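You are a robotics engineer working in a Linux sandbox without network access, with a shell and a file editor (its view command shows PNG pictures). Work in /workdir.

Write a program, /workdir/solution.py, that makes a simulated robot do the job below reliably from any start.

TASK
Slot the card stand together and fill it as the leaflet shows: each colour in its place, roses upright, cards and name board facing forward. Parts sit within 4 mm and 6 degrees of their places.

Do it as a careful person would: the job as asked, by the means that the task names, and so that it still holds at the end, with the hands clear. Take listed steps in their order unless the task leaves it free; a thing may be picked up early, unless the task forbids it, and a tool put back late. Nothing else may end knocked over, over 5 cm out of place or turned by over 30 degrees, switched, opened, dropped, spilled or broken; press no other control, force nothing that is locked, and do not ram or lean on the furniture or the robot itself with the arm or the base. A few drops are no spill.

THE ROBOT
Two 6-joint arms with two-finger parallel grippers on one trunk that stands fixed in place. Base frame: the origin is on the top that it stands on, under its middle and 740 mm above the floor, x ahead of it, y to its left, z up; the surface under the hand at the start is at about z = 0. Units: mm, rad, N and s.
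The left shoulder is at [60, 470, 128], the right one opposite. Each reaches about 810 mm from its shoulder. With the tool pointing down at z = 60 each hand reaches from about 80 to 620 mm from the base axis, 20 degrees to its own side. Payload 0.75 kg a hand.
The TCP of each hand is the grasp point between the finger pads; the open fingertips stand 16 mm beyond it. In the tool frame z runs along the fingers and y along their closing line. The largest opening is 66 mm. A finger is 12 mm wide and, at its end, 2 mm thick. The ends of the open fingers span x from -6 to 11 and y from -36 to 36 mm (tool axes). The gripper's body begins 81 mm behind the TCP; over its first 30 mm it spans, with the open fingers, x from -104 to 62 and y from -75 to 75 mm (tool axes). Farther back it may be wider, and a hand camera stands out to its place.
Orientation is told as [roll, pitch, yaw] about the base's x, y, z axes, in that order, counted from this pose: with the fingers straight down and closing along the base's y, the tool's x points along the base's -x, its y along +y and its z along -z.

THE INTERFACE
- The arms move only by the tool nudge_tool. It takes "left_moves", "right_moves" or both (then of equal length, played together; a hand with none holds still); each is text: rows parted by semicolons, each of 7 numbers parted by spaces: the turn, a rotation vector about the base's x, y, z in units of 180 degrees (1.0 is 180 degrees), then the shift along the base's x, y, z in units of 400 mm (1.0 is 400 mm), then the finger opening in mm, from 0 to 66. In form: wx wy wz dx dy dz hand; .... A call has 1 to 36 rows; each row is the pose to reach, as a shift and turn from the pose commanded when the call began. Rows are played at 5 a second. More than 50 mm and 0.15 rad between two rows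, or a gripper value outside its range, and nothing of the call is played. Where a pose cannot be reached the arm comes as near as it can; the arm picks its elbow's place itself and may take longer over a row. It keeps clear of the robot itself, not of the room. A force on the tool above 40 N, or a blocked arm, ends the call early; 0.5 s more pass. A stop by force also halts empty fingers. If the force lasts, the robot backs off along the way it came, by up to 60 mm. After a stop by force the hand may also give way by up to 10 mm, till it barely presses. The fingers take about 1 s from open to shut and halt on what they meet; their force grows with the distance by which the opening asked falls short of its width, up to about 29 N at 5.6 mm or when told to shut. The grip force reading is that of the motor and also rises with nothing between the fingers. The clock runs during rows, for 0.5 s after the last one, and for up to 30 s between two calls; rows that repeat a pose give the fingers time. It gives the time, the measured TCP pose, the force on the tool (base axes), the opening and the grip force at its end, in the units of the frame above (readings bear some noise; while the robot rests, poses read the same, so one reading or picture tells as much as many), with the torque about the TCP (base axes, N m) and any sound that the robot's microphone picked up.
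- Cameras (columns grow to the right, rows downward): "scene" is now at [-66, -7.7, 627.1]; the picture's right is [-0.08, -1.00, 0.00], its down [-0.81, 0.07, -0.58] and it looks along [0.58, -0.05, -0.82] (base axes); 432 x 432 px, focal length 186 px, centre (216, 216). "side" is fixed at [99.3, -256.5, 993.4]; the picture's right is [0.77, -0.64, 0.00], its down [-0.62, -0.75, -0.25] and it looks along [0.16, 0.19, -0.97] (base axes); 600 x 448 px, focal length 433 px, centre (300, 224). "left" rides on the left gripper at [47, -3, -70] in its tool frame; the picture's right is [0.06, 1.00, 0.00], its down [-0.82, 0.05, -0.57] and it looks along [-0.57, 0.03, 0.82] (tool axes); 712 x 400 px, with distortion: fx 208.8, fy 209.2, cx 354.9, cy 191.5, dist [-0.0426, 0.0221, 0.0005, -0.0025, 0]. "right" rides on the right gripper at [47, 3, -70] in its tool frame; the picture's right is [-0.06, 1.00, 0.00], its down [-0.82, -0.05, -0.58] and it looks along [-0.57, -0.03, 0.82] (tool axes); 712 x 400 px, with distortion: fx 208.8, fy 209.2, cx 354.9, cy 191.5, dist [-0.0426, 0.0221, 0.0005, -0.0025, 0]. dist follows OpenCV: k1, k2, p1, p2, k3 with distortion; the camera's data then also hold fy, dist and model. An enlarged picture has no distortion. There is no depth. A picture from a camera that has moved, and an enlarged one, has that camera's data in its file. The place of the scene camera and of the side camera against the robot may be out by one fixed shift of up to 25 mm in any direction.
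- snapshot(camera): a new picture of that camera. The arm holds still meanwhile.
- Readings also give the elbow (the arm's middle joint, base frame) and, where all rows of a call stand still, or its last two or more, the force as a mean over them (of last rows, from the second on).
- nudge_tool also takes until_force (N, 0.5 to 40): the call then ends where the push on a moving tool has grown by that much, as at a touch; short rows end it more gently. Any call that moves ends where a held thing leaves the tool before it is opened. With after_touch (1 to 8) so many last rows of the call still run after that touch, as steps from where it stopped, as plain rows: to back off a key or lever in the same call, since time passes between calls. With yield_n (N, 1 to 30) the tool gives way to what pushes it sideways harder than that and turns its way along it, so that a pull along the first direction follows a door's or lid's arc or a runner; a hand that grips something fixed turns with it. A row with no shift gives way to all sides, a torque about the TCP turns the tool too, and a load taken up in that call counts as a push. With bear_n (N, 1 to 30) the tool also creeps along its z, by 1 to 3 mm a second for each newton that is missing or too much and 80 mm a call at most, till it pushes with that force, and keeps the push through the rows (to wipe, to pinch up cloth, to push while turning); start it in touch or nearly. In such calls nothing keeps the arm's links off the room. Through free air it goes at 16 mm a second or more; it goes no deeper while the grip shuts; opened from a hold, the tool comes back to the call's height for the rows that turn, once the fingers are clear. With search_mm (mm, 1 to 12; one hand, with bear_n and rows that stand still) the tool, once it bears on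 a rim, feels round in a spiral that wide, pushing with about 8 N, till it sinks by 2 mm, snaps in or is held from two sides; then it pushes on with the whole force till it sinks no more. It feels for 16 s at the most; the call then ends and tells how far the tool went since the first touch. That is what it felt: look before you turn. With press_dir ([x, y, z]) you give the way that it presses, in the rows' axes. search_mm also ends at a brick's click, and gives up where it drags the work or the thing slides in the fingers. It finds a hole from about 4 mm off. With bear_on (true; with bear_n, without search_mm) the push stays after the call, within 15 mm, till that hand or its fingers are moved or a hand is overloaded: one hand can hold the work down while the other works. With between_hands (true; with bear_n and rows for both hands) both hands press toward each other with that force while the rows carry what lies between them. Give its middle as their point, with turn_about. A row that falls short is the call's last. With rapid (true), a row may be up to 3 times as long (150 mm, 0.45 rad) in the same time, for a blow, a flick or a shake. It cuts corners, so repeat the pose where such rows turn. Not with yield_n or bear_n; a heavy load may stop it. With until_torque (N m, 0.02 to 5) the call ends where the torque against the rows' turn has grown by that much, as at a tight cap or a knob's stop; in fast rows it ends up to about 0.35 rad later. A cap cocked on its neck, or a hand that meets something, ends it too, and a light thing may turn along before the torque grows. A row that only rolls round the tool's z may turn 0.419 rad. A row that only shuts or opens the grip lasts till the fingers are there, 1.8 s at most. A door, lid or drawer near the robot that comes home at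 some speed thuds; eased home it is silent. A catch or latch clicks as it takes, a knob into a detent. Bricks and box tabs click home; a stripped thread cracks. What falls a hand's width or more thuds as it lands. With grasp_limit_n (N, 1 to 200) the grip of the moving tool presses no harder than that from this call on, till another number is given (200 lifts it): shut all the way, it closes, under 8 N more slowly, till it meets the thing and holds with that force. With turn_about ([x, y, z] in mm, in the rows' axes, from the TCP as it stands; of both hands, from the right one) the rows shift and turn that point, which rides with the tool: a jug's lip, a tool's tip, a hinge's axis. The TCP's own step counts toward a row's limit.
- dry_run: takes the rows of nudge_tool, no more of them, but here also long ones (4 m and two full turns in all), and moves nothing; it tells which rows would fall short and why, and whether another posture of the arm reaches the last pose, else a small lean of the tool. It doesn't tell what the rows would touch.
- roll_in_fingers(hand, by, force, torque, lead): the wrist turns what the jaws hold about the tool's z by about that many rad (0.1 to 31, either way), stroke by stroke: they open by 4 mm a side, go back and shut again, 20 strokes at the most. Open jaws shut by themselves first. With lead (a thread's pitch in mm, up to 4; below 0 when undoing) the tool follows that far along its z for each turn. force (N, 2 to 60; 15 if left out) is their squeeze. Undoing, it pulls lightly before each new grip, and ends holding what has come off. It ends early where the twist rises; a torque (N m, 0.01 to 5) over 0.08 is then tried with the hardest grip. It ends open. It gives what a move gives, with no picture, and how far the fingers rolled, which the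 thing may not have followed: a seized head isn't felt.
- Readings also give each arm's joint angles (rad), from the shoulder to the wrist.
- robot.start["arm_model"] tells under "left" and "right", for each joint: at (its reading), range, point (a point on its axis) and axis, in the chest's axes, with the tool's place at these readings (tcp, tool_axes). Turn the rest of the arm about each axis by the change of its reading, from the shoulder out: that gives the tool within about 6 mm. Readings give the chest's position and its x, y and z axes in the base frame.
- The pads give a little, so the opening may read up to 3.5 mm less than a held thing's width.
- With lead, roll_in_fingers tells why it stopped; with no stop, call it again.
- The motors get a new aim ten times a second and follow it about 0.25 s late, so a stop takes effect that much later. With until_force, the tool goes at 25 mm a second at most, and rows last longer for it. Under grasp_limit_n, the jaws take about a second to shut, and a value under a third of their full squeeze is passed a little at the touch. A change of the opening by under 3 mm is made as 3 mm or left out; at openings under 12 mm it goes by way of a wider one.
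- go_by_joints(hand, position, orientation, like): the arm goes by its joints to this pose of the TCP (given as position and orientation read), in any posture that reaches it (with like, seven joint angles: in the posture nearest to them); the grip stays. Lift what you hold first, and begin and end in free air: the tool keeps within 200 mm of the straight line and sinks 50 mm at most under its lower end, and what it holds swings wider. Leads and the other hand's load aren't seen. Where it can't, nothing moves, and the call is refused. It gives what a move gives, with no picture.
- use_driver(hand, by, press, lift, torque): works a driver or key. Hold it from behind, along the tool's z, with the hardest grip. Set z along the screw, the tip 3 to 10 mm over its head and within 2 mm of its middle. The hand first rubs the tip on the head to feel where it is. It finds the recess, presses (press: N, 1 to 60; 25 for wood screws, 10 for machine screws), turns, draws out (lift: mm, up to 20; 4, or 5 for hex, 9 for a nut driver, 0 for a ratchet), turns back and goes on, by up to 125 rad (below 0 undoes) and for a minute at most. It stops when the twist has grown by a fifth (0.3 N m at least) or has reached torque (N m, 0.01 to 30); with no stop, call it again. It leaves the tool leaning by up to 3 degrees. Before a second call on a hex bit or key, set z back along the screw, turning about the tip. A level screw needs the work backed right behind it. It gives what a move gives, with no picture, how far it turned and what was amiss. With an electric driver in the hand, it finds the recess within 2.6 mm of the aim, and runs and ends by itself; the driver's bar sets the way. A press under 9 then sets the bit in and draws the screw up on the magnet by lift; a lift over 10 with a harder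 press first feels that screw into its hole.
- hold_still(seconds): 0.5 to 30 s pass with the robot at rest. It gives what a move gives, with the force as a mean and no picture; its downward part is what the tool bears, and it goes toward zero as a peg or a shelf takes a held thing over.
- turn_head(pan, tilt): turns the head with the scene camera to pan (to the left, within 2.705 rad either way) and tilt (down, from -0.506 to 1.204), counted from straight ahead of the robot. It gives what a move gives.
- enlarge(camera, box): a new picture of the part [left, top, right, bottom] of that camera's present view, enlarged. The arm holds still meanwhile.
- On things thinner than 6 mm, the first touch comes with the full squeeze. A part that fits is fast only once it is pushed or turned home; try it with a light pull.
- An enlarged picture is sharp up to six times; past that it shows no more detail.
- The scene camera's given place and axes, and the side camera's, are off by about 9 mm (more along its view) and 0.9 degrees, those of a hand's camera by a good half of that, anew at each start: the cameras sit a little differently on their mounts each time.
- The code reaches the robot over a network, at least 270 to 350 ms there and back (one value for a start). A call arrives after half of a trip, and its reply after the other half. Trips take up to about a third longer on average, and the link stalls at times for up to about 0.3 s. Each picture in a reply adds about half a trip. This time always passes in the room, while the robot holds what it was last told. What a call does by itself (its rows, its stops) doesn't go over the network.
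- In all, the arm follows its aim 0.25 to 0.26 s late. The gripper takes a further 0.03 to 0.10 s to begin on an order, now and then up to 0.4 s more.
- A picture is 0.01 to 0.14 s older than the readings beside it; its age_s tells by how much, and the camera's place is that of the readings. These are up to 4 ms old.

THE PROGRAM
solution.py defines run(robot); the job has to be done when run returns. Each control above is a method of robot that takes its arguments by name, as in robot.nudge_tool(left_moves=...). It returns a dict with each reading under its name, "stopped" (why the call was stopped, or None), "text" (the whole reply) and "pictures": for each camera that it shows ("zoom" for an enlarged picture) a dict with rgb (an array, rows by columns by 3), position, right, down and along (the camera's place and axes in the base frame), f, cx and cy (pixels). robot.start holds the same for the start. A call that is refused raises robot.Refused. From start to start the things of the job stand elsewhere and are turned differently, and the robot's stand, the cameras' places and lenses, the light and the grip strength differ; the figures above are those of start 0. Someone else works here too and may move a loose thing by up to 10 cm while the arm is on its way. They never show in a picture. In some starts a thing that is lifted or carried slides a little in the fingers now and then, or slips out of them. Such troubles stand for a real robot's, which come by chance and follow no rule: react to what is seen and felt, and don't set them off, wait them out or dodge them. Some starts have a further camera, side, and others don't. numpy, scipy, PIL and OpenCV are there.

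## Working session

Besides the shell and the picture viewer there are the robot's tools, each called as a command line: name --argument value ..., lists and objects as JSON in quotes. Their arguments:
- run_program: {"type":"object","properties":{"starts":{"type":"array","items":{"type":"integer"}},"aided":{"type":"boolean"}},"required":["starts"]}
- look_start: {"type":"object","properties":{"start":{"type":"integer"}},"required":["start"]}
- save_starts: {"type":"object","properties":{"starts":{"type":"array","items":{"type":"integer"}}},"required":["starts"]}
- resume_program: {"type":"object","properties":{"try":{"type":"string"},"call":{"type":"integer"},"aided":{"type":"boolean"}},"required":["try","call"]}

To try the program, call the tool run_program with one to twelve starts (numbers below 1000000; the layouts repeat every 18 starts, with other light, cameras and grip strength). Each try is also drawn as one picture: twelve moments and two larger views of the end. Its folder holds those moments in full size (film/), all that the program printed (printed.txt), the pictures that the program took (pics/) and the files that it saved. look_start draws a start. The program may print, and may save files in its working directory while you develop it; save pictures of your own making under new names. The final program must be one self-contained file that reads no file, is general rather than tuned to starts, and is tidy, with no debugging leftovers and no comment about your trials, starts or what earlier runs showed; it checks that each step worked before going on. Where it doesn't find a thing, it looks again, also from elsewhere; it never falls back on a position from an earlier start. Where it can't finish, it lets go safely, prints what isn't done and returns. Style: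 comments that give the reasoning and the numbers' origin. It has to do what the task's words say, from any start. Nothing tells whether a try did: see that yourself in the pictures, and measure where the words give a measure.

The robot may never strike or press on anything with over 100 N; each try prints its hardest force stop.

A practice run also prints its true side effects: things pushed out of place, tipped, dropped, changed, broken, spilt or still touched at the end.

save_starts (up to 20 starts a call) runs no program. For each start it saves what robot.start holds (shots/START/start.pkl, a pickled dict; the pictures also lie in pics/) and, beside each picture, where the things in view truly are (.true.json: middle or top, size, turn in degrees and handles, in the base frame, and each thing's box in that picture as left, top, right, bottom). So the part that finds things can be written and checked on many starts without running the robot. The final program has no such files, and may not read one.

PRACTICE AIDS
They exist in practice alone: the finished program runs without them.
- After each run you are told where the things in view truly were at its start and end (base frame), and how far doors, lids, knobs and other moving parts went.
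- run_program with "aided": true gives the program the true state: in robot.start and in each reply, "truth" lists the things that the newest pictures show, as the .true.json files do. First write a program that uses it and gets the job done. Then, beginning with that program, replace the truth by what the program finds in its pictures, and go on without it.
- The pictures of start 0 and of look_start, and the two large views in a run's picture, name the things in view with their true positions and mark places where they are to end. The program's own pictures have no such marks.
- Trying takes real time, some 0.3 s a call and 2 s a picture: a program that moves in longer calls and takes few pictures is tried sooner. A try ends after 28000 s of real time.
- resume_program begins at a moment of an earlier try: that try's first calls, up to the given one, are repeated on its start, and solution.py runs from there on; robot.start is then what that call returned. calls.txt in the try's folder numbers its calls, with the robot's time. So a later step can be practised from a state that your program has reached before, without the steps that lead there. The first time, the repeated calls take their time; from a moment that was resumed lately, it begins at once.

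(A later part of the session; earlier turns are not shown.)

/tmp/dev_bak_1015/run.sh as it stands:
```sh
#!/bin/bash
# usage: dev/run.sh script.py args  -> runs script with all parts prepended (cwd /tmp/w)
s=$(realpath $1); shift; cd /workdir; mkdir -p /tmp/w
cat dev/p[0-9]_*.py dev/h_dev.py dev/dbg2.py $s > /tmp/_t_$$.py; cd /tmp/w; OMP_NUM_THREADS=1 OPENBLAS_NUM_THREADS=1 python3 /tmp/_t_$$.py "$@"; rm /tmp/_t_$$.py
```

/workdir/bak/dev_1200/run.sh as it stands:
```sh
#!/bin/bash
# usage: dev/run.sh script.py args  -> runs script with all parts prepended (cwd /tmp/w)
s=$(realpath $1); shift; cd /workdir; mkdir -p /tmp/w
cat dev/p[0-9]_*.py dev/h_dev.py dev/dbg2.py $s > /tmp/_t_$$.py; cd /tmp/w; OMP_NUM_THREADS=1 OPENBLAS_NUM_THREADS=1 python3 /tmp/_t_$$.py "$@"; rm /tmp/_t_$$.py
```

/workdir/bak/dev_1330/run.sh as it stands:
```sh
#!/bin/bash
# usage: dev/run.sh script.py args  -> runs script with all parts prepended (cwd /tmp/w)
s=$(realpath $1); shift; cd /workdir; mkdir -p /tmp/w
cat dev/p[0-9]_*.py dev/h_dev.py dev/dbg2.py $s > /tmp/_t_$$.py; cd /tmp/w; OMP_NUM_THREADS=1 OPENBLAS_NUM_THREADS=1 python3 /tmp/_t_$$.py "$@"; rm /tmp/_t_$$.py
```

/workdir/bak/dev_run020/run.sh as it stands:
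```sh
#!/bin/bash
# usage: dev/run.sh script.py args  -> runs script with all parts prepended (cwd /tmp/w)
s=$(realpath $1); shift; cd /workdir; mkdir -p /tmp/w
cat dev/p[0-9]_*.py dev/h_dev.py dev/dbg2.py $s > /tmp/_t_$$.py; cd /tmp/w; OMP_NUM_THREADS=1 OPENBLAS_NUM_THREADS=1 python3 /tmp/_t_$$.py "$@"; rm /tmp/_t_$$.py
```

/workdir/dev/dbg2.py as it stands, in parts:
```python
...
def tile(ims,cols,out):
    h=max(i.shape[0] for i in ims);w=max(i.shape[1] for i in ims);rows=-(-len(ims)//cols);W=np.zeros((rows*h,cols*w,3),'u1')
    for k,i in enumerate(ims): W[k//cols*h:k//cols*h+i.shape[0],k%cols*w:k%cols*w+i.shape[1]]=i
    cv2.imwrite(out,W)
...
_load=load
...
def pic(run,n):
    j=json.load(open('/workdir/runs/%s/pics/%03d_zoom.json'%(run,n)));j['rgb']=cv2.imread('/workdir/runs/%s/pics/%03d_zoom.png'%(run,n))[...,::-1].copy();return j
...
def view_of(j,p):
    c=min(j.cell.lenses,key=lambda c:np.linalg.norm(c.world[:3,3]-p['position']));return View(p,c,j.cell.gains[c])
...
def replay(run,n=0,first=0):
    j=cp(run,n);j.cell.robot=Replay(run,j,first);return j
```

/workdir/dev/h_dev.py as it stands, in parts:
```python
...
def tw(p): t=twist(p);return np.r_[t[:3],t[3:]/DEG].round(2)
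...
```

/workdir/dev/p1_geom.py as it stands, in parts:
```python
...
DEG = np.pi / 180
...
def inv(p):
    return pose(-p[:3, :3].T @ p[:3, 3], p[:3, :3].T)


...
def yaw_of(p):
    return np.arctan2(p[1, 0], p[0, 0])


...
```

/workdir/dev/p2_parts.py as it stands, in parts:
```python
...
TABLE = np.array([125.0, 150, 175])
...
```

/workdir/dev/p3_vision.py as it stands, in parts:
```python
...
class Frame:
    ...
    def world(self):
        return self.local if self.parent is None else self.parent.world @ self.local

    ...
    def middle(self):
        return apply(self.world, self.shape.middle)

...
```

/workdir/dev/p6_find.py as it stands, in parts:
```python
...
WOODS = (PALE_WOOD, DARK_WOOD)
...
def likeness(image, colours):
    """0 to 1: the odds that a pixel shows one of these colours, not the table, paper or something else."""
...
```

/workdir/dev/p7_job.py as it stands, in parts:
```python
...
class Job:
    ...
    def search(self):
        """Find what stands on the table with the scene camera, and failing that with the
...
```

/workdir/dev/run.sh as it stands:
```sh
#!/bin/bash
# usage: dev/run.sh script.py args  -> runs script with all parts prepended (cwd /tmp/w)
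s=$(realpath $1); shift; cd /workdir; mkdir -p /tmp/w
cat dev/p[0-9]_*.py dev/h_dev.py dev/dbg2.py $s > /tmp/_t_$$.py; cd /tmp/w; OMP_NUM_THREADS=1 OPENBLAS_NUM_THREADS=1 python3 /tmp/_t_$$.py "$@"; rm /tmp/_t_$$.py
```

```bash
cd /workdir; cat > dev/t28.py <<'E'
run=sys.argv[1];k=int(run.split('start')[1])
def say(*a):
    if 'try' in a[0] or 'fit' in a[0]: print(*a)
for t in _load(k)['truth']: print(t['name'],t['centre'],t['yaw'])
j=replay(run);w=j.cell.scene.world.copy();j.search()
def show():
    for b in j.kit.things: print(b.name,b.middle.round(1),round(yaw_of(b.world)/DEG,1))
    print('scene',tw(inv(w)@j.cell.scene.world))
show()
E
dev/run.sh dev/t28.py 026_start86 | cut -c1-200
```

```text
card stand base [234.0, 90.0, 10.0] -176.0
stepped side panel [441.0, 369.0, 64.0] 140.0
stepped side panel [475.0, 341.0, 64.0] 140.0
card ledge [144.0, -140.0, 15.0] -32.0
card ledge [294.0, -207.0, 15.0] -82.0
card ledge [362.0, -167.0, 15.0] -88.0
name board [418.0, -151.0, 21.0] -96.0
back rail [460.0, -155.0, 25.0] -96.0
greeting card [216.0, 313.0, 50.0] -112.0
greeting card [311.0, 391.0, 50.0] -112.0
greeting card [155.0, 337.0, 50.0] -112.0
greeting card [267.0, 292.0, 50.0] -112.0
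greeting card [196.0, 437.0, 50.0] -112.0
greeting card [256.0, 413.0, 50.0] -112.0
low slotted block [439.0, -153.0, 7.0] -96.0
card stand leaflet [596.0, 1.0, 133.0] -90.0
  try base [ -56. -560.] 160 -> [ -64.64 -555.57  159.77] 0.02
  try base [ -24. -560.] 156 -> [ -26.16 -563.65  156.19] 0.04
  try base [ -16. -560.] 176 -> [  -8.85 -541.03  178.07] 0.1
  try base [492. 372.] 160 -> [504.22 380.4  157.75] 0.06
  try base [ 460. -164.] 116 -> [ 461.15 -166.85  114.99] 0.09
  try base [  64. -560.] 148 -> [  63.44 -565.22  148.95] 0.24
  try base [316. 464.] 128 -> [315.14 465.91 127.38] 0.12
  try base [460. 360.] 76 -> [457.44 358.33  75.83] 0.04
  try base [472. 368.] 119 -> [471.28 370.59 118.94] 0.04
  try base [ -60. -560.] 128 -> [ -69.63 -550.72  127.57] 0.02
  try base [  20. -560.] 140 -> [  16.   -557.7   141.58] 0.09
  try base [  56. -560.] 168 -> [  50.57 -563.41  166.92] 0.19
  try base [  24. -560.] 160 -> [  26.72 -561.74  160.28] 0.12
  try base [ 484. -140.] 0 -> [ 463.24 -137.03    0.31] 0.38
  try card block [  56. -552.] 172 -> [  61.12 -560.98  171.2 ] 0.12
  try card block [  -4. -552.] 172 -> [   5.51 -557.87  171.72] 0.11
  try card block [ 124. -548.] 4 -> [ 111.68 -552.51    2.87] 0.29
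  try card block [  20. -560.] 160 -> [  10.77 -560.35  160.45] 0.05
  try card block [ 124. -552.] 132 -> [ 126.5  -545.61  130.77] 0.13
  try card block [  96. -552.] 12 -> [  83.76 -558.19   11.83] 0.11
  try card block [  80. -560.] 144 -> [  96.02 -577.99  144.57] 0.13
  try card block [ 100. -536.] 116 -> [ 108.08 -537.73  113.3 ] 0.14
  try card block [ -32. -556.] 72 -> [ -26.19 -557.     72.69] 0.13
  try card block [ 124. -540.] 112 -> [ 130.94 -550.12  109.12] 0.11
  try card block [  48. -560.] 0 -> [  42.23 -564.06   -0.38] 0.12
  try card block [  76. -556.] 12 -> [  80.88 -564.05   11.69] 0.13
  try card block [  48. -540.] 124 -> [  52.76 -533.49  127.77] 0.12
  try card block [ 152. -560.] 160 -> [ 160.16 -561.15  161.54] 0.16
  try panel block [444. 360.] 124 -> [471.82 365.72 123.58] 0.46
  try panel block [460. 380.] 124 -> [472.2  366.6  123.67] 0.47
  try panel block [  64. -560.] 272 -> [  59.03 -554.76  -88.08] 0.11
  try panel block [  92. -548.] 216 -> [  71.33 -543.   -144.09] 0.07
  try panel block [ 100. -556.] 248 -> [  93.74 -542.19 -112.02] 0.16
  try panel block [  76. -560.] 104 -> [  83.46 -555.64  104.25] 0.11
  try panel block [  76. -552.] 236 -> [  59.49 -553.43 -123.69] 0.06
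  try panel block [  84. -556.] 40 -> [  81.28 -539.6    41.56] 0.21
  try panel block [ 112. -560.] 88 -> [ 107.5  -551.64   87.71] 0.08
  try panel block [ 104. -560.] 268 -> [  81.03 -559.25  -90.46] 0.21
  try panel block [  64. -560.] 132 -> [  56.47 -546.3   134.41] 0.2
  try panel block [ 464. -140.] 32 -> [ 468.86 -158.1    30.95] 0.17
  try panel block [ -32. -544.] 252 -> [ -23.45 -549.34 -108.05] 0.0
  try panel block [ -56. -560.] 128 -> [ -34.3  -564.58  127.15] 0.14
  try board block [ 460. -140.] 268 -> [ 445.06 -131.26  -95.17] 0.91
  try ledge [ 452. -152.] 108 -> [ 452.25 -171.96  108.7 ] 0.19
  try ledge [ 424. -140.] 88 -> [ 420.86 -136.67   85.31] 0.46
  try ledge [ 424. -116.] 80 -> [ 421.33 -116.09   84.05] 0.46
  try ledge [ 472. -144.] 88 -> [ 476.26 -134.16   88.06] 0.31
  try ledge [ 416. -164.] 88 -> [ 418.44 -173.17   84.51] 0.4
  try ledge [ 472. -120.] 96 -> [ 462.12 -133.12   97.96] 0.22
  try ledge [ 476. -164.] 92 -> [ 472.47 -137.66   92.47] 0.15
  try ledge [ 460. -172.] 116 -> [ 457.84 -172.92  114.41] 0.2
  try ledge [ 440. -132.] 108 -> [ 433.11 -131.35  107.81] 0.28
  try ledge [ 456. -168.] 56 -> [ 451.83 -169.85   55.17] 0.26
  try ledge [476. 364.] 28 -> [496.36 367.72  30.84] 0.22
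  try ledge [ 460. -116.] 59 -> [ 467.7  -101.27   58.03] 0.37
  try ledge [ 468. -124.] 116 -> [ 462.55 -133.33  117.21] 0.09
  try ledge [ 436. -168.] 116 -> [ 440.09 -169.58  116.78] 0.24
  try ledge [ 452. -152.] 108 -> [ 450.82 -166.45  108.05] 0.26
  try ledge [ 424. -140.] 88 -> [ 420.86 -136.66   85.31] 0.46
  try ledge [ 424. -116.] 80 -> [ 421.32 -116.09   84.04] 0.46
  try ledge [ 472. -144.] 88 -> [ 476.24 -134.16   88.06] 0.31
  try ledge [ 416. -164.] 88 -> [ 418.45 -173.17   84.5 ] 0.4
  try ledge [ 472. -120.] 96 -> [ 462.11 -133.11   97.9 ] 0.22
  try ledge [ 476. -164.] 92 -> [ 472.29 -137.58   92.46] 0.22
  try ledge [ 460. -172.] 116 -> [ 457.49 -172.4   114.5 ] 0.2
  try ledge [ 440. -132.] 108 -> [ 433.11 -131.34  107.8 ] 0.28
  try ledge [ 456. -168.] 56 -> [ 451.82 -169.83   55.15] 0.26
  try ledge [476. 364.] 28 -> [495.65 367.5   30.38] 0.27
  try ledge [ 460. -116.] 59 -> [ 467.74 -101.3    58.02] 0.37
  try ledge [ 468. -124.] 116 -> [ 462.58 -133.28  117.24] 0.1
  try ledge [ 436. -168.] 116 -> [ 440.14 -169.66  116.86] 0.24
  try ledge [ 452. -152.] 108 -> [ 452.32 -172.12  108.72] 0.19
  try ledge [ 424. -140.] 88 -> [ 420.86 -136.67   85.31] 0.46
  try ledge [ 424. -116.] 80 -> [ 421.33 -116.09   84.04] 0.46
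  try ledge [ 472. -144.] 88 -> [ 476.24 -134.16   88.05] 0.31
  try ledge [ 416. -164.] 88 -> [ 418.45 -173.18   84.51] 0.4
  try ledge [ 472. -120.] 96 -> [ 462.13 -133.12   97.95] 0.22
  try ledge [ 476. -164.] 92 -> [ 451.26 -126.31   90.73] 0.18
  try ledge [ 460. -172.] 116 -> [ 457.68 -172.7   114.43] 0.2
  try ledge [ 440. -132.] 108 -> [ 433.1  -131.36  107.83] 0.27
  try ledge [ 456. -168.] 56 -> [ 451.83 -169.85   55.17] 0.26
  try ledge [476. 364.] 28 -> [495.56 367.33  30.31] 0.26
  try ledge [ 460. -116.] 59 -> [ 467.75 -101.29   58.01] 0.37
  try ledge [ 468. -124.] 116 -> [ 462.52 -133.5   117.53] 0.1
  try ledge [ 436. -168.] 116 -> [ 440.15 -169.68  116.86] 0.24
  try leaflet [280. 436.] -102 -> [ 278.57  436.47 -104.55] 0.04
  try leaflet [288. 464.] -102 -> [ 282.06  464.29 -101.79] 0.16
  try leaflet [160. 404.] -110 -> [ 159.31  400.89 -110.93] 0.12
  try leaflet [260. 364.] -106 -> [ 262.37  371.9  -107.52] 0.17
  try leaflet [152. 384.] -110 -> [ 151.99  382.58 -110.86] 0.11
  try leaflet [172. 444.] -110 -> [ 171.5   452.62 -111.18] 0.23
  try leaflet [220. 460.] -98 -> [222.82 459.58 -97.03] 0.05
  try leaflet [264. 344.] -102 -> [ 263.12  327.79 -102.55] 0.17
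  try leaflet [184. 476.] -110 -> [ 185.78  477.21 -110.9 ] 0.21
  try leaflet [272. 400.] -106 -> [ 266.05  369.07 -106.36] 0.16
  try leaflet [240. 328.] -118 -> [ 238.28  326.4  -116.04] 0.08
  try leaflet [208. 364.] -102 -> [ 206.73  366.25 -102.6 ] 0.09
  try leaflet [204. 336.] -106 -> [ 209.99  328.86 -105.4 ] 0.17
  try leaflet [144. 364.] -110 -> [ 142.66  359.97 -110.71] 0.18
  try base [ 460. -136.] 80 -> [ 452.98 -135.37   81.05] 0.15
  try base [ 460. -148.] 104 -> [ 456.43 -148.89  103.45] 0.13
  try base [ 476. -152.] 64 -> [ 476.02 -152.23   61.71] 0.17
  try base [ 480. -140.] 88 -> [ 469.68 -133.02   91.74] 0.25
  try base [ 452. -136.] 59 -> [ 454.61 -136.55   60.75] 0.11
  try base [ 480. -132.] 52 -> [ 484.13 -132.22   53.23] 0.16
  try base [ 476. -132.] 108 -> [ 478.94 -125.25  107.92] 0.15
  try base [ 480. -152.] 136 -> [ 484.36 -148.99  134.39] 0.09
  try base [ 472. -160.] 84 -> [ 473.59 -163.61   85.09] 0.12
  try base [ 448. -160.] 68 -> [ 447.79 -161.59   70.23] 0.13
  try base [ 436. -140.] 24 -> [ 432.42 -143.53   26.68] 0.09
  try base [ 456. -152.] 40 -> [ 457.09 -150.39   39.47] 0.13
  try base [ 424. -112.] 0 -> [417.88 -97.08   2.76] 0.24
  try base [ 460. -120.] 40 -> [ 462.91 -116.42   42.14] 0.11
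  try card block [  24. -548.] 164 -> [  27.64 -540.7   163.46] 0.07
  try card block [  44. -540.] 172 -> [  52.46 -529.75  172.17] 0.16
  try card block [  -4. -540.] 172 -> [   3.41 -526.97  172.23] 0.12
  try card block [  52. -560.] 164 -> [  72.38 -564.62  164.33] 0.15
  try card block [   4. -560.] 156 -> [  -0.36 -550.29  156.4 ] 0.12
  try card block [ -16. -556.] 152 -> [ -14.25 -555.51  152.8 ] 0.06
  try card block [ 100. -560.] 152 -> [ 100.78 -562.3   153.24] 0.17
  try card block [ 120. -540.] 132 -> [ 119.35 -536.11  130.79] 0.11
  try card block [ -32. -548.] 72 -> [ -28.57 -557.32   73.3 ] 0.16
  try card block [  28. -560.] 140 -> [  39.18 -564.07  138.65] 0.07
  try card block [ 152. -552.] 164 -> [ 162.11 -544.35  162.89] 0.19
  try card block [ 116. -532.] 4 -> [ 107.07 -520.      3.49] 0.14
  try card block [  48. -552.] 0 -> [  68.69 -557.69    1.24] 0.18
  try card block [ -20. -532.] 148 -> [ -22.44 -529.5   146.97] 0.13
  try panel block [ 424. -148.] 24 -> [ 433.73 -154.6    24.31] 0.18
  try panel block [ 440. -116.] 24 -> [ 426.81 -133.25   25.96] 0.21
  try panel block [ 448. -156.] 32 -> [ 446.86 -150.12   33.49] 0.16
  try panel block [ 460. -104.] 16 -> [455.16 -96.23  17.7 ] 0.21
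  try panel block [ 444. -144.] 4 -> [ 449.47 -150.1     2.81] 0.26
  try panel block [ 424. -136.] 0 -> [ 417.95 -144.61   -0.18] 0.23
  try panel block [ 448. -184.] 28 -> [ 451.04 -187.64   27.44] 0.08
  try panel block [ 448. -104.] 156 -> [ 462.64 -106.81  157.69] 0.13
  try panel block [ 460. -140.] 56 -> [ 467.98 -146.88   57.1 ] 0.1
  try panel block [ 428. -136.] 44 -> [ 432.35 -141.24   42.05] 0.12
  try panel block [ 452. -112.] 356 -> [ 456.49 -110.28   -6.38] 0.31
  try panel block [456. -96.] 44 -> [455.49 -92.26  42.64] 0.19
  try panel block [ 444. -160.] 92 -> [ 438.32 -169.18   92.08] 0.17
  try panel block [ 424. -188.] 28 -> [ 421.57 -185.75   26.68] 0.19
  try ledge [ 452. -152.] 108 -> [ 450.83 -166.45  108.06] 0.26
  try ledge [ 424. -140.] 88 -> [ 420.85 -136.65   85.29] 0.46
  try ledge [ 424. -116.] 80 -> [ 421.33 -116.09   84.04] 0.46
  try ledge [ 472. -144.] 88 -> [ 476.26 -134.16   88.06] 0.31
  try ledge [ 416. -164.] 88 -> [ 418.44 -173.17   84.51] 0.4
  try ledge [ 472. -120.] 96 -> [ 462.11 -133.1    97.9 ] 0.22
  try ledge [ 476. -164.] 92 -> [ 471.43 -137.48   92.11] 0.2
  try ledge [ 460. -172.] 116 -> [ 457.49 -172.43  114.5 ] 0.2
  try ledge [ 440. -132.] 108 -> [ 433.11 -131.34  107.8 ] 0.28
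  try ledge [ 456. -168.] 56 -> [ 451.83 -169.87   55.17] 0.26
  try ledge [476. 364.] 28 -> [495.59 367.45  30.37] 0.27
  try ledge [ 460. -116.] 59 -> [ 467.76 -101.28   58.  ] 0.37
  try ledge [ 468. -124.] 116 -> [ 462.58 -133.3   117.25] 0.09
  try ledge [ 436. -168.] 116 -> [ 440.16 -169.73  116.86] 0.24
  try ledge [ 452. -152.] 108 -> [ 452.35 -172.26  108.72] 0.2
  try ledge [ 424. -140.] 88 -> [ 420.85 -136.66   85.28] 0.46
  try ledge [ 424. -116.] 80 -> [ 421.32 -116.09   84.04] 0.46
  try ledge [ 472. -144.] 88 -> [ 476.25 -134.16   88.06] 0.31
  try ledge [ 416. -164.] 88 -> [ 418.44 -173.17   84.51] 0.4
  try ledge [ 472. -120.] 96 -> [ 462.14 -133.1    97.89] 0.22
  try ledge [ 476. -164.] 92 -> [ 471.82 -137.58   92.4 ] 0.21
  try ledge [ 460. -172.] 116 -> [ 457.87 -172.97  114.42] 0.2
  try ledge [ 440. -132.] 108 -> [ 433.1  -131.36  107.83] 0.27
  try ledge [ 456. -168.] 56 -> [ 451.83 -169.85   55.17] 0.26
  try ledge [476. 364.] 28 -> [495.66 367.57  30.41] 0.27
  try ledge [ 460. -116.] 59 -> [ 467.73 -101.28   58.01] 0.37
  try ledge [ 468. -124.] 116 -> [ 462.53 -133.3   117.24] 0.09
  try ledge [ 436. -168.] 116 -> [ 440.15 -169.66  116.87] 0.24
  try ledge [ 452. -152.] 108 -> [ 452.3  -172.08  108.71] 0.19
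  try ledge [ 424. -140.] 88 -> [ 420.86 -136.67   85.31] 0.46
  try ledge [ 424. -116.] 80 -> [ 421.33 -116.09   84.04] 0.46
  try ledge [ 472. -144.] 88 -> [ 476.26 -134.15   88.05] 0.31
  try ledge [ 416. -164.] 88 -> [ 418.46 -173.17   84.5 ] 0.4
  try ledge [ 472. -120.] 96 -> [ 462.12 -133.1    97.9 ] 0.22
  try ledge [ 476. -164.] 92 -> [ 471.29 -137.46   91.99] 0.2
  try ledge [ 460. -172.] 116 -> [ 457.48 -172.37  114.5 ] 0.2
  try ledge [ 440. -132.] 108 -> [ 433.1  -131.35  107.83] 0.27
  try ledge [ 456. -168.] 56 -> [ 451.84 -169.82   55.15] 0.26
  try ledge [476. 364.] 28 -> [496.42 367.83  30.85] 0.21
  try ledge [ 460. -116.] 59 -> [ 467.74 -101.29   58.01] 0.37
  try ledge [ 468. -124.] 116 -> [ 462.56 -133.31  117.24] 0.09
  try ledge [ 436. -168.] 116 -> [ 440.14 -169.67  116.83] 0.24
  try leaflet [280. 436.] -102 -> [ 278.54  436.38 -104.54] 0.04
  try leaflet [288. 464.] -102 -> [ 281.99  464.6  -101.76] 0.16
  try leaflet [160. 404.] -110 -> [ 159.4   401.43 -110.9 ] 0.13
  try leaflet [260. 364.] -106 -> [ 262.42  371.93 -107.51] 0.17
  try leaflet [152. 384.] -110 -> [ 151.96  382.1  -110.89] 0.11
  try leaflet [172. 444.] -110 -> [ 172.47  445.32 -110.88] 0.17
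  try leaflet [220. 460.] -98 -> [222.92 459.54 -97.06] 0.05
  try leaflet [264. 344.] -102 -> [ 263.14  328.3  -102.7 ] 0.18
  try leaflet [184. 476.] -110 -> [ 185.67  477.18 -110.89] 0.21
  try leaflet [272. 400.] -106 -> [ 266.01  369.03 -106.36] 0.17
  try leaflet [240. 328.] -118 -> [ 238.34  326.86 -116.04] 0.08
  try leaflet [208. 364.] -102 -> [ 206.75  366.31 -102.61] 0.09
  try leaflet [204. 336.] -106 -> [ 210.    328.88 -105.39] 0.16
  try leaflet [144. 364.] -110 -> [ 142.56  359.94 -110.71] 0.18
  try base [220.  88.] 16 -> [261.92  83.81   9.69] 0.9
  try base [212.  64.] 28 -> [224.59  62.88  27.58] 0.12
  try base [224.  80.] 52 -> [223.2   70.86  52.11] 0.12
  try base [256.  76.] 104 -> [283.2   57.57  99.02] 0.27
  try base [224.  76.] 176 -> [224.19  87.72 179.81] 0.9
  try card block [ 320. -140.] 76 -> [ 320.03 -137.87   77.75] 0.16
  try card block [ 324. -156.] 116 -> [ 327.09 -146.17  115.15] 0.09
  try card block [224. 120.] 4 -> [235.81 121.44   1.04] 0.23
  try card block [220. 124.] 176 -> [226.19 124.41 178.67] 0.25
  try card block [ 332. -136.] 48 -> [ 333.81 -135.87   49.28] 0.16
  try card block [ 344. -184.] 108 -> [ 344.33 -191.06  108.95] 0.24
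  try card block [336. -96.] 64 -> [ 343.86 -106.78   64.75] 0.21
  try card block [ 336. -208.] 160 -> [ 333.63 -223.86  162.4 ] 0.24
  try card block [ 336. -168.] 168 -> [ 340.51 -172.52  167.96] 0.2
  try card block [ 324. -192.] 124 -> [ 328.61 -187.33  122.55] 0.25
  try card block [ 328. -232.] 4 -> [ 329.58 -243.74    3.33] 0.13
  try card block [ 340. -132.] 92 -> [ 337.66 -141.82   91.26] 0.14
  try card block [ 340. -132.] 176 -> [ 348.13 -133.09  175.81] 0.12
  try card block [ 336. -156.] 59 -> [ 342.09 -166.9    62.12] 0.2
  try panel block [460. 340.] 132 -> [467.16 332.76 134.61] 0.89
  try panel block [472. 328.] 112 -> [484.15 317.89 115.07] 0.31
  try panel block [476. 312.] 92 -> [483.34 314.56  92.39] 0.16
  try panel block [452. 340.] 152 -> [454.27 350.7  153.58] 0.27
  try panel block [476. 296.] 72 -> [478.29 299.05  69.47] 0.16
  try panel block [448. 328.] 316 -> [467.07 339.52 -43.94] 0.32
  try ledge [ 124. -140.] 132 -> [  92.59 -128.06  140.3 ] 0.92
  try ledge [ 400. -216.] 104 -> [ 394.48 -221.36  104.78] 0.22
  try ledge [ 396. -192.] 88 -> [ 389.92 -215.95   91.81] 0.25
  try ledge [ 396. -196.] 112 -> [ 410.74 -206.74  111.43] 0.21
  try ledge [ 396. -216.] 84 -> [ 390.66 -230.88   82.24] 0.27
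  try ledge [ 404. -240.] 92 -> [ 395.71 -244.64   90.86] 0.17
  try ledge [ 376. -160.] 116 -> [ 346.07 -109.98  114.58] 0.1
  try ledge [ 400. -164.] 80 -> [ 397.5  -185.15   79.29] 0.2
  try ledge [ 224. -196.] 80 -> [ 216.4  -214.54   85.95] 0.87
  try ledge [ 384. -216.] 88 -> [ 387.31 -218.3    88.18] 0.33
  try ledge [ 392. -192.] 96 -> [ 390.97 -188.4    97.18] 0.23
  try ledge [ 392. -252.] 92 -> [ 371.35 -247.55   94.87] 0.08
  try ledge [ 396. -168.] 84 -> [ 395.56 -193.87   82.88] 0.3
  try ledge [ 396. -216.] 108 -> [ 401.31 -220.19  109.26] 0.17
  try ledge [ 392. -196.] 76 -> [ 397.06 -201.74   75.35] 0.33
  try ledge [ 372. -168.] 116 -> [ 371.22 -159.04  116.38] 0.16
  try ledge [ 400. -152.] 64 -> [ 415.13 -133.06   65.84] 0.31
  try ledge [ 372. -192.] 119 -> [ 370.31 -183.    120.19] 0.14
  try ledge [ 384. -172.] 64 -> [ 393.76 -174.98   64.66] 0.4
  try ledge [ 372. -220.] 64 -> [ 387.74 -200.14   63.2 ] 0.39
  try ledge [ 408. -244.] 119 -> [ 418.54 -237.48  122.98] 0.16
  try ledge [  92. -128.] 136 -> [  81.39 -124.61  138.57] 0.92
  try leaflet [ 560. -128.] -58 -> [ 519.35 -107.36  -57.42] 0.25
  try leaflet [ 556. -452.] -54 -> [ 556. -452.  -54.] 0.0
  try leaflet [576. -20.] -86 -> [562.33  -5.   -85.83] 0.09
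  try leaflet [ 556. -108.] -62 -> [ 556.19 -116.45  -61.61] 0.16
  try leaflet [ 532. -204.] -94 -> [ 465.76 -161.59  -96.83] 0.47
  try leaflet [ 540. -424.] -54 -> [ 549.6  -441.19  -57.01] 0.24
  try leaflet [592.   0.] -54 -> [591.57 -16.94 -53.13] 0.23
  try leaflet [ 516. -124.] -74 -> [ 497.32 -106.38  -72.21] 0.22
  try leaflet [ 464. -296.] -62 -> [ 450.37 -273.59  -61.76] 0.24
  try leaflet [ 528. -148.] -70 -> [ 529.9  -160.78  -68.85] 0.23
  try leaflet [ 572. -144.] -118 -> [ 572.9  -101.34 -115.35] 0.38
  try leaflet [580. -48.] -78 -> [577.56 -50.13 -78.44] 0.2
  try leaflet [ 652. -356.] -106 -> [ 677.22 -362.22 -103.71] 0.2
  try leaflet [ 612. -536.] -54 -> [ 612. -536.  -54.] 0.0
  try card block [252.  32.] 12 -> [276.51  25.6   10.36] 0.08
  try card block [260.  40.] 36 -> [253.24  48.75  34.44] 0.08
  try card block [316.  60.] 68 -> [317.56  63.13  69.26] 0.14
  try card block [232.  40.] 8 -> [259.96  24.8    4.53] 0.18
  try card block [240.  12.] 0 -> [248.54   1.73  -1.15] 0.15
  try card block [224.  20.] 172 -> [250.77  23.6  174.03] 0.18
  try card block [252.  52.] 140 -> [274.68  52.14 140.87] 0.1
  try card block [256.  60.] 16 -> [267.92  56.94  16.21] 0.11
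  try card block [296.  52.] 48 -> [297.94  45.28  46.84] 0.07
  try card block [272.  76.] 132 -> [276.07  68.02 133.43] 0.08
  try card block [-28. 332.] 84 -> [-12.94 329.43  84.32] 0.0
  try card block [340.  80.] 68 -> [320.   104.05  68.55] 0.11
  try card block [-24. 384.] 84 -> [ -3.99 395.89  84.43] 0.05
  try card block [-28. 304.] 88 -> [-30.6  291.46  87.83] 0.0
  try leaflet [624. 296.] -126 -> [ 634.51  306.82 -126.35] 0.49
  try leaflet [640. 336.] -130 -> [ 645.08  320.63 -129.31] 0.41
  try leaflet [508.  60.] -98 -> [576.93  59.66 -98.24] 0.56
  try leaflet [500. -16.] -94 -> [511.41 -31.44 -94.6 ] 0.62
  try leaflet [512.  80.] -98 -> [572.37  62.29 -98.1 ] 0.55
  try leaflet [616. 128.] -82 -> [680.55 174.72 -87.34] 0.75
  try card block [200. 128.] 176 -> [202.94 120.77 173.8 ] 0.34
  try card block [192. 128.] 0 -> [205.36 118.8   -5.13] 0.31
  try card block [180. 120.] 164 -> [188.24 117.47 170.94] 0.28
  try card block [244. 344.] 56 -> [245.13 342.82  58.35] 0.85
  try card block [180. 112.] 20 -> [187.57 101.84  19.8 ] 0.11
  try card block [-24. -48.] 48 -> [-42.04 -56.82  49.26] 0.06
base [205.3  87.8   9.5] 174.2
card block [245.1 342.8  10. ] 58.4
panel block [472.  311.9   8. ] 130.3
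board block [ 445.1 -131.3    6.5] -95.2
panel [486.6 294.8  64. ] 130.2
panel [458.  328.3  64. ] 130.2
green [266.  266.7  49.9] 58.3
pink [219.  295.6  49.9] 58.4
purple [165.7 328.3  50. ] 58.4
red [324.5 357.3  50. ] 58.4
blue [273.5 388.8  50. ] 58.4
yellow [222.4 420.3  50. ] 58.4
name board [ 424.2 -129.4   21. ] -95.3
back rail [ 465.7 -133.1   25. ] -95.0
ledge [  78.8 -124.2   15. ] 138.3
ledge [ 210.3 -215.2   15. ] 85.3
ledge [  78.9 -124.1   15. ] 138.3
leaflet [748.5 177.9 132.5] -87.3
scene [ 0.7   1.32  6.3  -0.53 -0.43  0.05]
```

```bash
cd /workdir; cat dev/p3_vision.py
```

```text
# ----------------------------------------------------------------------------
# Vision: the known shapes are fitted to the edges in the pictures. Cameras, hands
# and parts are frames in one tree, with one joint covariance (a Kalman filter).
# ----------------------------------------------------------------------------

def spread(mm, degrees):
    """Standard deviations of a pose: one number or three for each half."""
    return np.r_[np.broadcast_to(mm, 3), np.broadcast_to(degrees, 3) * DEG]


class Frame:
    def __init__(self, name, parent, local, shape=None, colour=BLACK):
        self.name, self.parent, self.local = name, parent, local
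        self.shape, self.colour = shape, np.array(colour, float)
        self.fallen = False     # if so, it may be any way round
        self.free = []      # which of its three shifts and three turns are unknowns
        self.slot = None    # their rows of the covariance

    @property
    def world(self):
        return self.local if self.parent is None else self.parent.world @ self.local

    @property
    def corners(self):
        return apply(self.world, self.shape.corners)

    @property
    def middle(self):
        return apply(self.world, self.shape.middle)

    def chain(self):
        return [self] + ([] if self.parent is None else self.parent.chain())


class Lens:
    """A pinhole camera on a frame of the model."""

    def __init__(self, camera, size, focal, centre):
        self.camera, self.size, self.focal, self.centre = camera, size, focal, centre

    def project(self, points):
        """Pixels of points that are given in the camera's frame."""
        return points[..., :2] / np.maximum(points[..., 2:], 1e-3) * self.focal + self.centre

    def pixels(self, points):
        return self.project(apply(inv(self.camera.world), points))

    def rays(self, pixels):
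        return np.c_[(pixels - self.centre) / self.focal, np.ones(len(pixels))]

    def inside(self, pixels, margin=3):
        return ((pixels >= margin) & (pixels < self.size - 1 - margin)).all(-1)

    def window(self, points):
        """The corner and size of the part of the picture that shows these points."""
        pixels = np.clip(self.pixels(points), 0, self.size)
        # Enlarging gains nothing past six times.
        size = self.size * np.clip((np.ptp(pixels, axis=0) / self.size).max() * 1.05, 1 / 6, 1)
        return np.clip((pixels.min(0) + pixels.max(0) - size) / 2, 0, self.size - size), size

    def zoomed(self, points):
        corner, size = self.window(points)
        scale = self.size / size
        return Lens(self.camera, self.size, self.focal * scale, (self.centre - corner) * scale)


class View(Lens):
    """An enlarged picture; these have no distortion. The gain takes out its colour cast."""

    def __init__(self, picture, camera, gain=1):
        # Pixel centres are at whole numbers here, and half a pixel further in the camera's data.
        super().__init__(camera, np.array(picture["rgb"].shape[1::-1]),
                         np.array([picture["f"], picture.get("fy", picture["f"])], float),
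                         np.array([picture["cx"], picture["cy"]]) - 0.5)
        self.rgb = picture["rgb"]
        self.image = cv2.GaussianBlur((self.rgb * gain).astype(np.float32), (0, 0), 0.7)

    def colours(self, pixels):
        grid = pixels.reshape(len(pixels), -1, 2).astype(np.float32)
        out = cv2.remap(self.image, grid, None, cv2.INTER_LINEAR, borderMode=cv2.BORDER_REPLICATE)
        return out.reshape(pixels.shape[:-1] + (3,))

    def gain(self):
        """What would give the table its usual colour; it is the bluest thing in the workplace."""
        pixels = self.pixels(np.mgrid[0:600:12, -450:450:12, 0:1].reshape(3, -1).T)
        seen = self.colours(pixels[self.inside(pixels), None])[:, 0]
        seen = seen[seen[:, 2] > 0.6 * np.percentile(seen[:, 2], 80)]
        blueness = seen[:, 2] / (seen[:, 0] + 1)
        return TABLE / np.median(seen[blueness >= np.percentile(blueness, 30)], axis=0)


def tones(rgb):
    """Log colours with brightness played down, since shadows change it and leave the hue."""
    logs = np.log(rgb + 12)
    return logs - 0.7 * logs.mean(-1, keepdims=True)


class Samples:
    """Points on visible edges, as arrays with one row for each."""

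    def __init__(self, **arrays):
        self.__dict__.update(arrays)

    def __len__(self):
        return len(self.pixel)

    def __getitem__(self, rows):
        return Samples(**{key: value[rows] for key, value in self.__dict__.items()})


class Model:
    """All frames, how well each is known, and the fit to pictures."""

    def __init__(self):
        self.frames = []
        self.covariance = np.zeros((0, 0))
        self.random = np.random.default_rng(0)

    def add(self, frame, sigma=None, free=range(6)):
        self.frames.append(frame)
        if sigma is not None:
            count = len(self.covariance)
            frame.free, frame.slot = list(free), slice(count, count + len(free))
            self.covariance = np.pad(self.covariance, (0, len(free)))
            self.loosen(frame, sigma)
        return frame

    def loosen(self, frame, sigma, about=np.eye(4)):
        """Allow for a frame having moved, by shifts and turns of a pose that rides on it."""
        root = (adjoint(about) * sigma)[frame.free]
        self.covariance[frame.slot, frame.slot] += root @ root.T

    def fade(self, frame, keep, sigma, rest=np.eye(4)):
        """Let a frame's offset from its place of rest partly die away, and a new one arise."""
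        frame.local = between(rest, frame.local, keep)
        self.covariance[frame.slot] *= keep
        self.covariance[:, frame.slot] *= keep
        self.loosen(frame, sigma * np.sqrt(1 - keep ** 2))

    def reset(self, frame, parent, local, sigma, about=np.eye(4)):
        """Hang a frame anew, forgetting what was known of it."""
        frame.parent, frame.local = parent, local
        self.covariance[frame.slot] = 0
        self.covariance[:, frame.slot] = 0
        self.loosen(frame, sigma, about)

    def turn_round(self, frame, by=HALF_TURN):
        """Count another side of a thing that looks the same from both as its front."""
        frame.local = frame.local @ by
        change = adjoint(inv(by))
        self.covariance[frame.slot] = change @ self.covariance[frame.slot]
        self.covariance[:, frame.slot] = self.covariance[:, frame.slot] @ change.T

    def best_of(self, trials, enough=np.inf):
        """Run trials, each from the present state, until one scores enough, and keep the state
        that the best one leaves. A trial is a function that gives its score."""
        before = self.state()
        best = -np.inf, before
        for trial in trials:
            self.restore(before)
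            best = max(best, (trial(), self.state()), key=lambda result: result[0])
            if best[0] > enough:
                break
        self.restore(best[1])
        return best[0]

    def state(self):
        return [(frame, frame.parent, frame.local) for frame in self.frames], self.covariance.copy()

    def restore(self, state):
        for frame, parent, local in state[0]:
            frame.parent, frame.local = parent, local
        self.covariance = state[1].copy()

    def displace(self, state, change):
        for frame, _, local in state[0]:
            if frame.slot is not None:
                step = np.zeros(6)
                step[frame.free] = change[frame.slot]
                frame.local = local @ pose(step[:3], step[3:])

    def motion(self, frame, observer):
        """How the unknowns move a frame against an observer: 6 rows (shift of the
        observer's origin and turn, in its axes) by one column for each unknown."""
        out = np.zeros((6, len(self.covariance)))
        to_observer = inv(observer.world)
        for sign, chain in ((1, frame.chain()), (-1, observer.chain())):
            for link in chain:
                if link.slot is not None:
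                    seen = to_observer @ link.world
                    out[:, link.slot] += sign * adjoint(seen)[:, link.free]
        return out

    def doubt(self, frame, other):
        """Standard deviations of a frame's pose against another, in its own axes."""
        rows = self.motion(other, frame)
        return np.sqrt(np.diag(rows @ self.covariance @ rows.T))

    def trace(self, view, rays, shading=0.38):
        """Depth and expected colour along rays of a view. The light comes from above:
        upright faces are darker than tops by about this share."""
        camera = view.camera.world
        depth = np.full(len(rays), np.inf)
        colour = np.tile(TABLE, (len(rays), 1))
        for body in self.frames:
            if body.shape is None:
                continue
            placed = body.world
            local = inv(placed) @ camera
            directions = rays @ local[:3, :3].T
            reach, normals = body.shape.cast(local[:3, 3], directions)
            hit = np.flatnonzero(reach < depth)
            if len(hit):
                depth[hit] = reach[hit]
                shade = 1 - shading * (1 - np.clip(normals[hit] @ placed[2, :3], -0.5, 1))
                points = local[:3, 3] + reach[hit, None] * directions[hit] + 0.05 * normals[hit]
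                for hollow in body.shape.hollows:
                    within = ((points > hollow[:, 0]) & (points < hollow[:, 1])).all(1)
                    shade[within & (points[:, 2] < body.shape.high[2])] = 0.3
                colour[hit] = shade[:, None] * body.colour
        return depth, colour

    def samples(self, view, bodies, spacing=7.0, most=12):
        """Points on the edges of the bodies that this view should show."""
        to_camera = inv(view.camera.world)
        found = []
        for index, body in enumerate(bodies):
            edges = apply(to_camera @ body.world, body.shape.edges)
            # Spread the points evenly over the stretch of each edge that is in the picture.
            shares = np.linspace(0, 1, 33)
            dense = edges[:, :1] + shares[:, None] * (edges[:, 1:] - edges[:, :1])
            pixels = view.project(dense)
            shown = view.inside(pixels) & (dense[..., 2] > 15)
            first, last = shown.argmax(1), 32 - shown[:, ::-1].argmax(1)
            rows = np.arange(len(edges))
            a, b = dense[rows, first], dense[rows, last]
            line = pixels[rows, last] - pixels[rows, first]
            length = np.linalg.norm(line, axis=1) * shown.any(1)
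            counts = np.where(length < 5, 0, np.clip(length / spacing, 1, most)).astype(int)
            edge = np.repeat(rows, counts)
            share = (np.arange(len(edge)) - np.repeat(counts.cumsum() - counts, counts) + 0.5) / counts[edge]
            share = share * a[edge, 2] / (share * a[edge, 2] + (1 - share) * b[edge, 2])
            found.append((a[edge] + share[:, None] * (b - a)[edge], unit(line[edge]), np.full(len(edge), index),
                          np.clip(length[edge] / counts[edge] * 0.3, 1, 4), counts[edge]))
        point, along, owner, stretch, count = (np.concatenate(column) for column in zip(*found))
        normal = along[:, ::-1] * [-1, 1]
        out = Samples(point=point, pixel=view.project(point), normal=normal, owner=owner, stretch=stretch,
                      weight=np.minimum(1, np.sqrt(3 / count)))
        if not len(out):
            return out
        out = out[self.trace(view, view.rays(out.pixel))[0] > out.point[:, 2] - 0.7]
        if not len(out):
            return out
        sides = self.trace(view, view.rays(np.r_[out.pixel + 1.5 * out.normal, out.pixel - 1.5 * out.normal]))
        ahead, behind = np.split(sides[1], 2)
        out.contrast = tones(ahead) - tones(behind)
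        # Where both sides have the same colour there may be no edge to see.
        return out[np.linalg.norm(out.contrast, axis=1) > 0.06]

    def jacobian(self, view, bodies, samples):
        """Pixels by which each unknown moves each sample across its edge."""
        scaled = samples.normal * view.focal / samples.point[:, 2:]
        gradient = np.c_[scaled, -(scaled * samples.point[:, :2]).sum(1) / samples.point[:, 2]]
        lever = np.c_[gradient, np.cross(samples.point, gradient)]
        out = np.zeros((len(samples), len(self.covariance)))
        for index in np.unique(samples.owner):
            rows = samples.owner == index
            out[rows] = lever[rows] @ self.motion(bodies[index], view.camera)
        return out

    def foreseen(self, lens, bodies, noise):
        """The covariance that would be left if the bodies' edges were seen where they are
        expected, give or take so many pixels."""
        samples = self.samples(lens, bodies, spacing=14, most=6)
        if not len(samples):
            return self.covariance
        plain = np.minimum(1, np.linalg.norm(samples.contrast, axis=1) / 0.4)
        rows = self.jacobian(lens, bodies, samples) * (plain * np.sqrt(samples.weight) / noise)[:, None]
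        return np.linalg.solve(np.eye(len(rows.T)) + self.covariance @ rows.T @ rows, self.covariance)

    def fit(self, views, bodies, groups=None):
        """Fit to views taken with nothing moved in between. Groups of bodies are
        searched for in turn, each narrowing the search for the next; then all are
        polished together. Gives {body: (share of its samples that match, their number)}."""
        state = self.state()
        prior = self.covariance
        change = np.zeros(len(prior))
        evidence = {}

        def posterior(items):
            information = sum((item[0] for item in items), 0 * prior)
            covariance = np.linalg.solve(np.eye(len(prior)) + prior @ information, prior)
            covariance = (covariance + covariance.T) / 2
            return covariance @ sum((item[1] for item in items), 0 * change), covariance

        def solve():
            change[:], self.covariance = posterior(evidence.values())
            self.displace(state, change)

        def gather(view, group, samples, rows, offset, weight):
            for index, body in enumerate(group):
                weighted = rows.T * (weight * (samples.owner == index))
                evidence[view, body] = weighted @ rows, weighted @ (offset + rows @ change)

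        for view in views:
            for group in groups or [bodies]:
                for _ in range(3):
                    samples = self.samples(view, group)
                    if len(samples) < 6:
                        break
                    rows = self.jacobian(view, group, samples)
                    mean, known = posterior([item for (seen, body), item in evidence.items()
                                             if seen is not view or body not in group])
                    offset, weight = search(view, samples, rows, mean - change, known, self.random)
                    before = change.copy()
                    gather(view, group, samples, rows, offset, weight)
                    solve()
                    if np.percentile(abs(rows @ (change - before)), 90) < 4:
                        break
        for tolerance in (1.6, 1.0):
            quality = {body: np.zeros(2) for body in bodies}
            for view in views:
                samples = self.samples(view, bodies)
                if not len(samples):
                    continue
                places, strengths = edge_candidates(view, samples, 5)
                offset, match = nearest(places, strengths, np.zeros(len(samples)), tolerance)
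                gather(view, bodies, samples, self.jacobian(view, bodies, samples), offset,
                       match * samples.weight / EDGE_NOISE ** 2)
                for index, body in enumerate(bodies):
                    counts = samples.weight ** 2 * (samples.owner == index)     # long edges count for no more
                    quality[body] += counts @ (match > 0.2), counts.sum()
            solve()
        return {body: (hits / max(count, 1), count) for body, (hits, count) in quality.items()}


EDGE_NOISE = 0.8    # px; more than one sample scatters by, since neighbours err alike


def edge_candidates(view, samples, reach, keep=6):
    """Colour steps across each sample's edge, within reach pixels: where they are,
    and how well (0 to 1) each suits the step that is expected there."""
    steps = np.arange(-reach - 3, reach + 4)
    along = samples.normal[:, ::-1] * [1, -1] * samples.stretch[:, None]
    pixels = samples.pixel[:, None] + steps[:, None] * samples.normal[:, None]
    profile = sum(view.colours(pixels + k * along[:, None]) for k in (-1, -0.5, 0, 0.5, 1)) / 5
    slope = np.linalg.norm(profile[:, 2:] - profile[:, :-2], axis=2)
    left, middle, right = slope[:, 1:-3], slope[:, 2:-2], slope[:, 3:-1]
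    peak = (middle >= left) & (middle > right) & view.inside(pixels[:, 3:-3], 2)
    places = steps[3:-3] + 0.5 * (right - left) / np.maximum(2 * middle - left - right, 1e-6) * peak
    shades = tones(profile)
    step = shades[:, 5:-1] - shades[:, 1:-5]
    agreement = (unit(step) * unit(samples.contrast)[:, None]).sum(2)
    # Steps under about 6 grey levels are grain, of the wood or of the camera.
    strengths = peak * middle ** 2 / (middle ** 2 + 80) * np.clip(0.35 + 0.85 * agreement, 0.03, 1)
    best = np.argsort(-strengths, axis=1)[:, :keep]
    return np.take_along_axis(places, best, 1), np.take_along_axis(strengths, best, 1)


def nearest(places, strengths, expected, tolerance):
    """For each sample the candidate that best suits the expected place, and how well."""
    misses = (places - expected[..., None]) / np.expand_dims(tolerance, -1)
    matches = strengths / (1 + misses ** 2 / 2) ** 2
    best = matches.argmax(-1)[..., None]
    return (np.take_along_axis(np.broadcast_to(places, matches.shape), best, -1)[..., 0],
            np.take_along_axis(matches, best, -1)[..., 0])


def search(view, samples, rows, mean, covariance, random, crowd=160):
    """Tell which picture edge belongs to which sample where the pose is too
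    uncertain to take the nearest. Many guesses each tie a few random samples to
    edges; the guess that explains most of the other samples wins."""
    used = np.flatnonzero(abs(rows).max(0) > 0)
    sizes, axes = np.linalg.eigh(covariance[np.ix_(used, used)])
    full = rows[:, used] @ (axes * np.sqrt(np.maximum(sizes, 0)))
    sizes, axes = np.linalg.eigh(full.T @ full)
    count = int(np.clip((sizes > 0.1 * len(rows)).sum(), 1, 12))
    modes = full @ axes[:, -count:]
    centre = rows @ mean
    sigma = np.linalg.norm(full, axis=1)
    noise = np.sqrt(0.8 + np.maximum(sigma ** 2 - (modes ** 2).sum(1), 0))
    reach = int(np.clip(np.percentile(abs(centre) + 3 * sigma, 90), 5, 60))
    places, strengths = edge_candidates(view, samples, reach, keep=4 + reach // 6)
    places = places - centre[:, None]
    guesses = np.zeros((crowd, count))
    doubts = np.tile(np.eye(count), (crowd, 1, 1))
    judges = random.permutation(len(rows))[:200]

    def scores(guesses, tolerance, rows):
        match = nearest(places[rows], strengths[rows], guesses @ modes[rows].T, tolerance * noise[rows])[1]
        return match @ samples.weight[rows] * len(modes) / len(match.T) - 0.7 * (guesses ** 2).sum(1)

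    for stage in range(3 if reach > 8 else 1):
        for _ in range(count + 2):
            pick = random.choice(len(rows), crowd, p=samples.weight / samples.weight.sum())
            gain = np.einsum("hij,hj->hi", doubts, modes[pick])
            variance = (gain * modes[pick]).sum(1) + noise[pick] ** 2
            misses = places[pick] - (guesses * modes[pick]).sum(1)[:, None]
            odds = strengths[pick] ** 2 * np.exp(-misses ** 2 / (2 * variance[:, None]))
            choice = (np.c_[odds, np.full(crowd, 0.04)] / random.exponential(size=(crowd, odds.shape[1] + 1))).argmax(1)
            tied = choice < odds.shape[1]
            share = gain * (tied / variance)[:, None]
            guesses += share * misses[np.arange(crowd), choice * tied, None]
            doubts -= share[:, :, None] * gain[:, None]
        best = np.argsort(-scores(guesses, (2.5, 1.8, 1.4)[stage], judges))[:crowd // 4]
        guesses, doubts = np.tile(guesses[best], (4, 1)), np.tile(doubts[best], (4, 1, 1))
    guesses = np.r_[guesses[:12], np.zeros((1, count))]
    for tolerance in (2.0, 1.5, 1.2):
        offset, match = nearest(places, strengths, guesses @ modes.T, tolerance * noise)
        weighted = modes.T * (match * samples.weight / noise ** 2)[:, None]
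        guesses = np.linalg.solve(weighted @ modes + np.eye(count), weighted @ offset[..., None])[..., 0]
    winner = guesses[scores(guesses, 1.0, slice(None)).argmax()]
    offset, match = nearest(places, strengths, modes @ winner, 1.2 * noise)
    return offset + centre, match * samples.weight / (1.5 * noise) ** 2
```

```bash
cd /workdir; cat > dev/t29.py <<'E'
run=sys.argv[1]
def say(*a): pass
j=replay(run);print(j.cell.gains,TABLE)
ims=[cv2.imread('/workdir/runs/%s/pics/000_scene.png'%run)]
for n in (5,6,7,8,9):
    p=pic(run,n);v=view_of(j,p);ims.append(p['rgb'][...,::-1])
v=view_of(j,pic(run,7))
ims.append(np.clip(v.image,0,255).astype('u1')[...,::-1])
ims.append(cv2.cvtColor((likeness(v.image,WOODS)*255).astype('u1'),8))
tile(ims,4,'/tmp/v.png')
E
dev/run.sh dev/t29.py 026_start86 | cut -c1-600; grep -n "TABLE\|PAPER\|_WOOD =" dev/p2_parts.py dev/p1_geom.py
```

```text
{<__main__.Frame object at 0x7f94154a3380>: array([0.49, 0.59, 0.69]), <__main__.Frame object at 0x7f9414ee1d90>: array([1.1 , 1.17, 1.2 ]), <__main__.Frame object at 0x7f94154a2f00>: array([0.78, 0.83, 0.86])} [125. 150. 175.]
dev/p2_parts.py:59:# Colours (RGB) of faces that look up, in a picture in which the table has TABLE.
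dev/p2_parts.py:60:TABLE = np.array([125.0, 150, 175])
dev/p2_parts.py:62:PAPER = (225, 232, 236)
```

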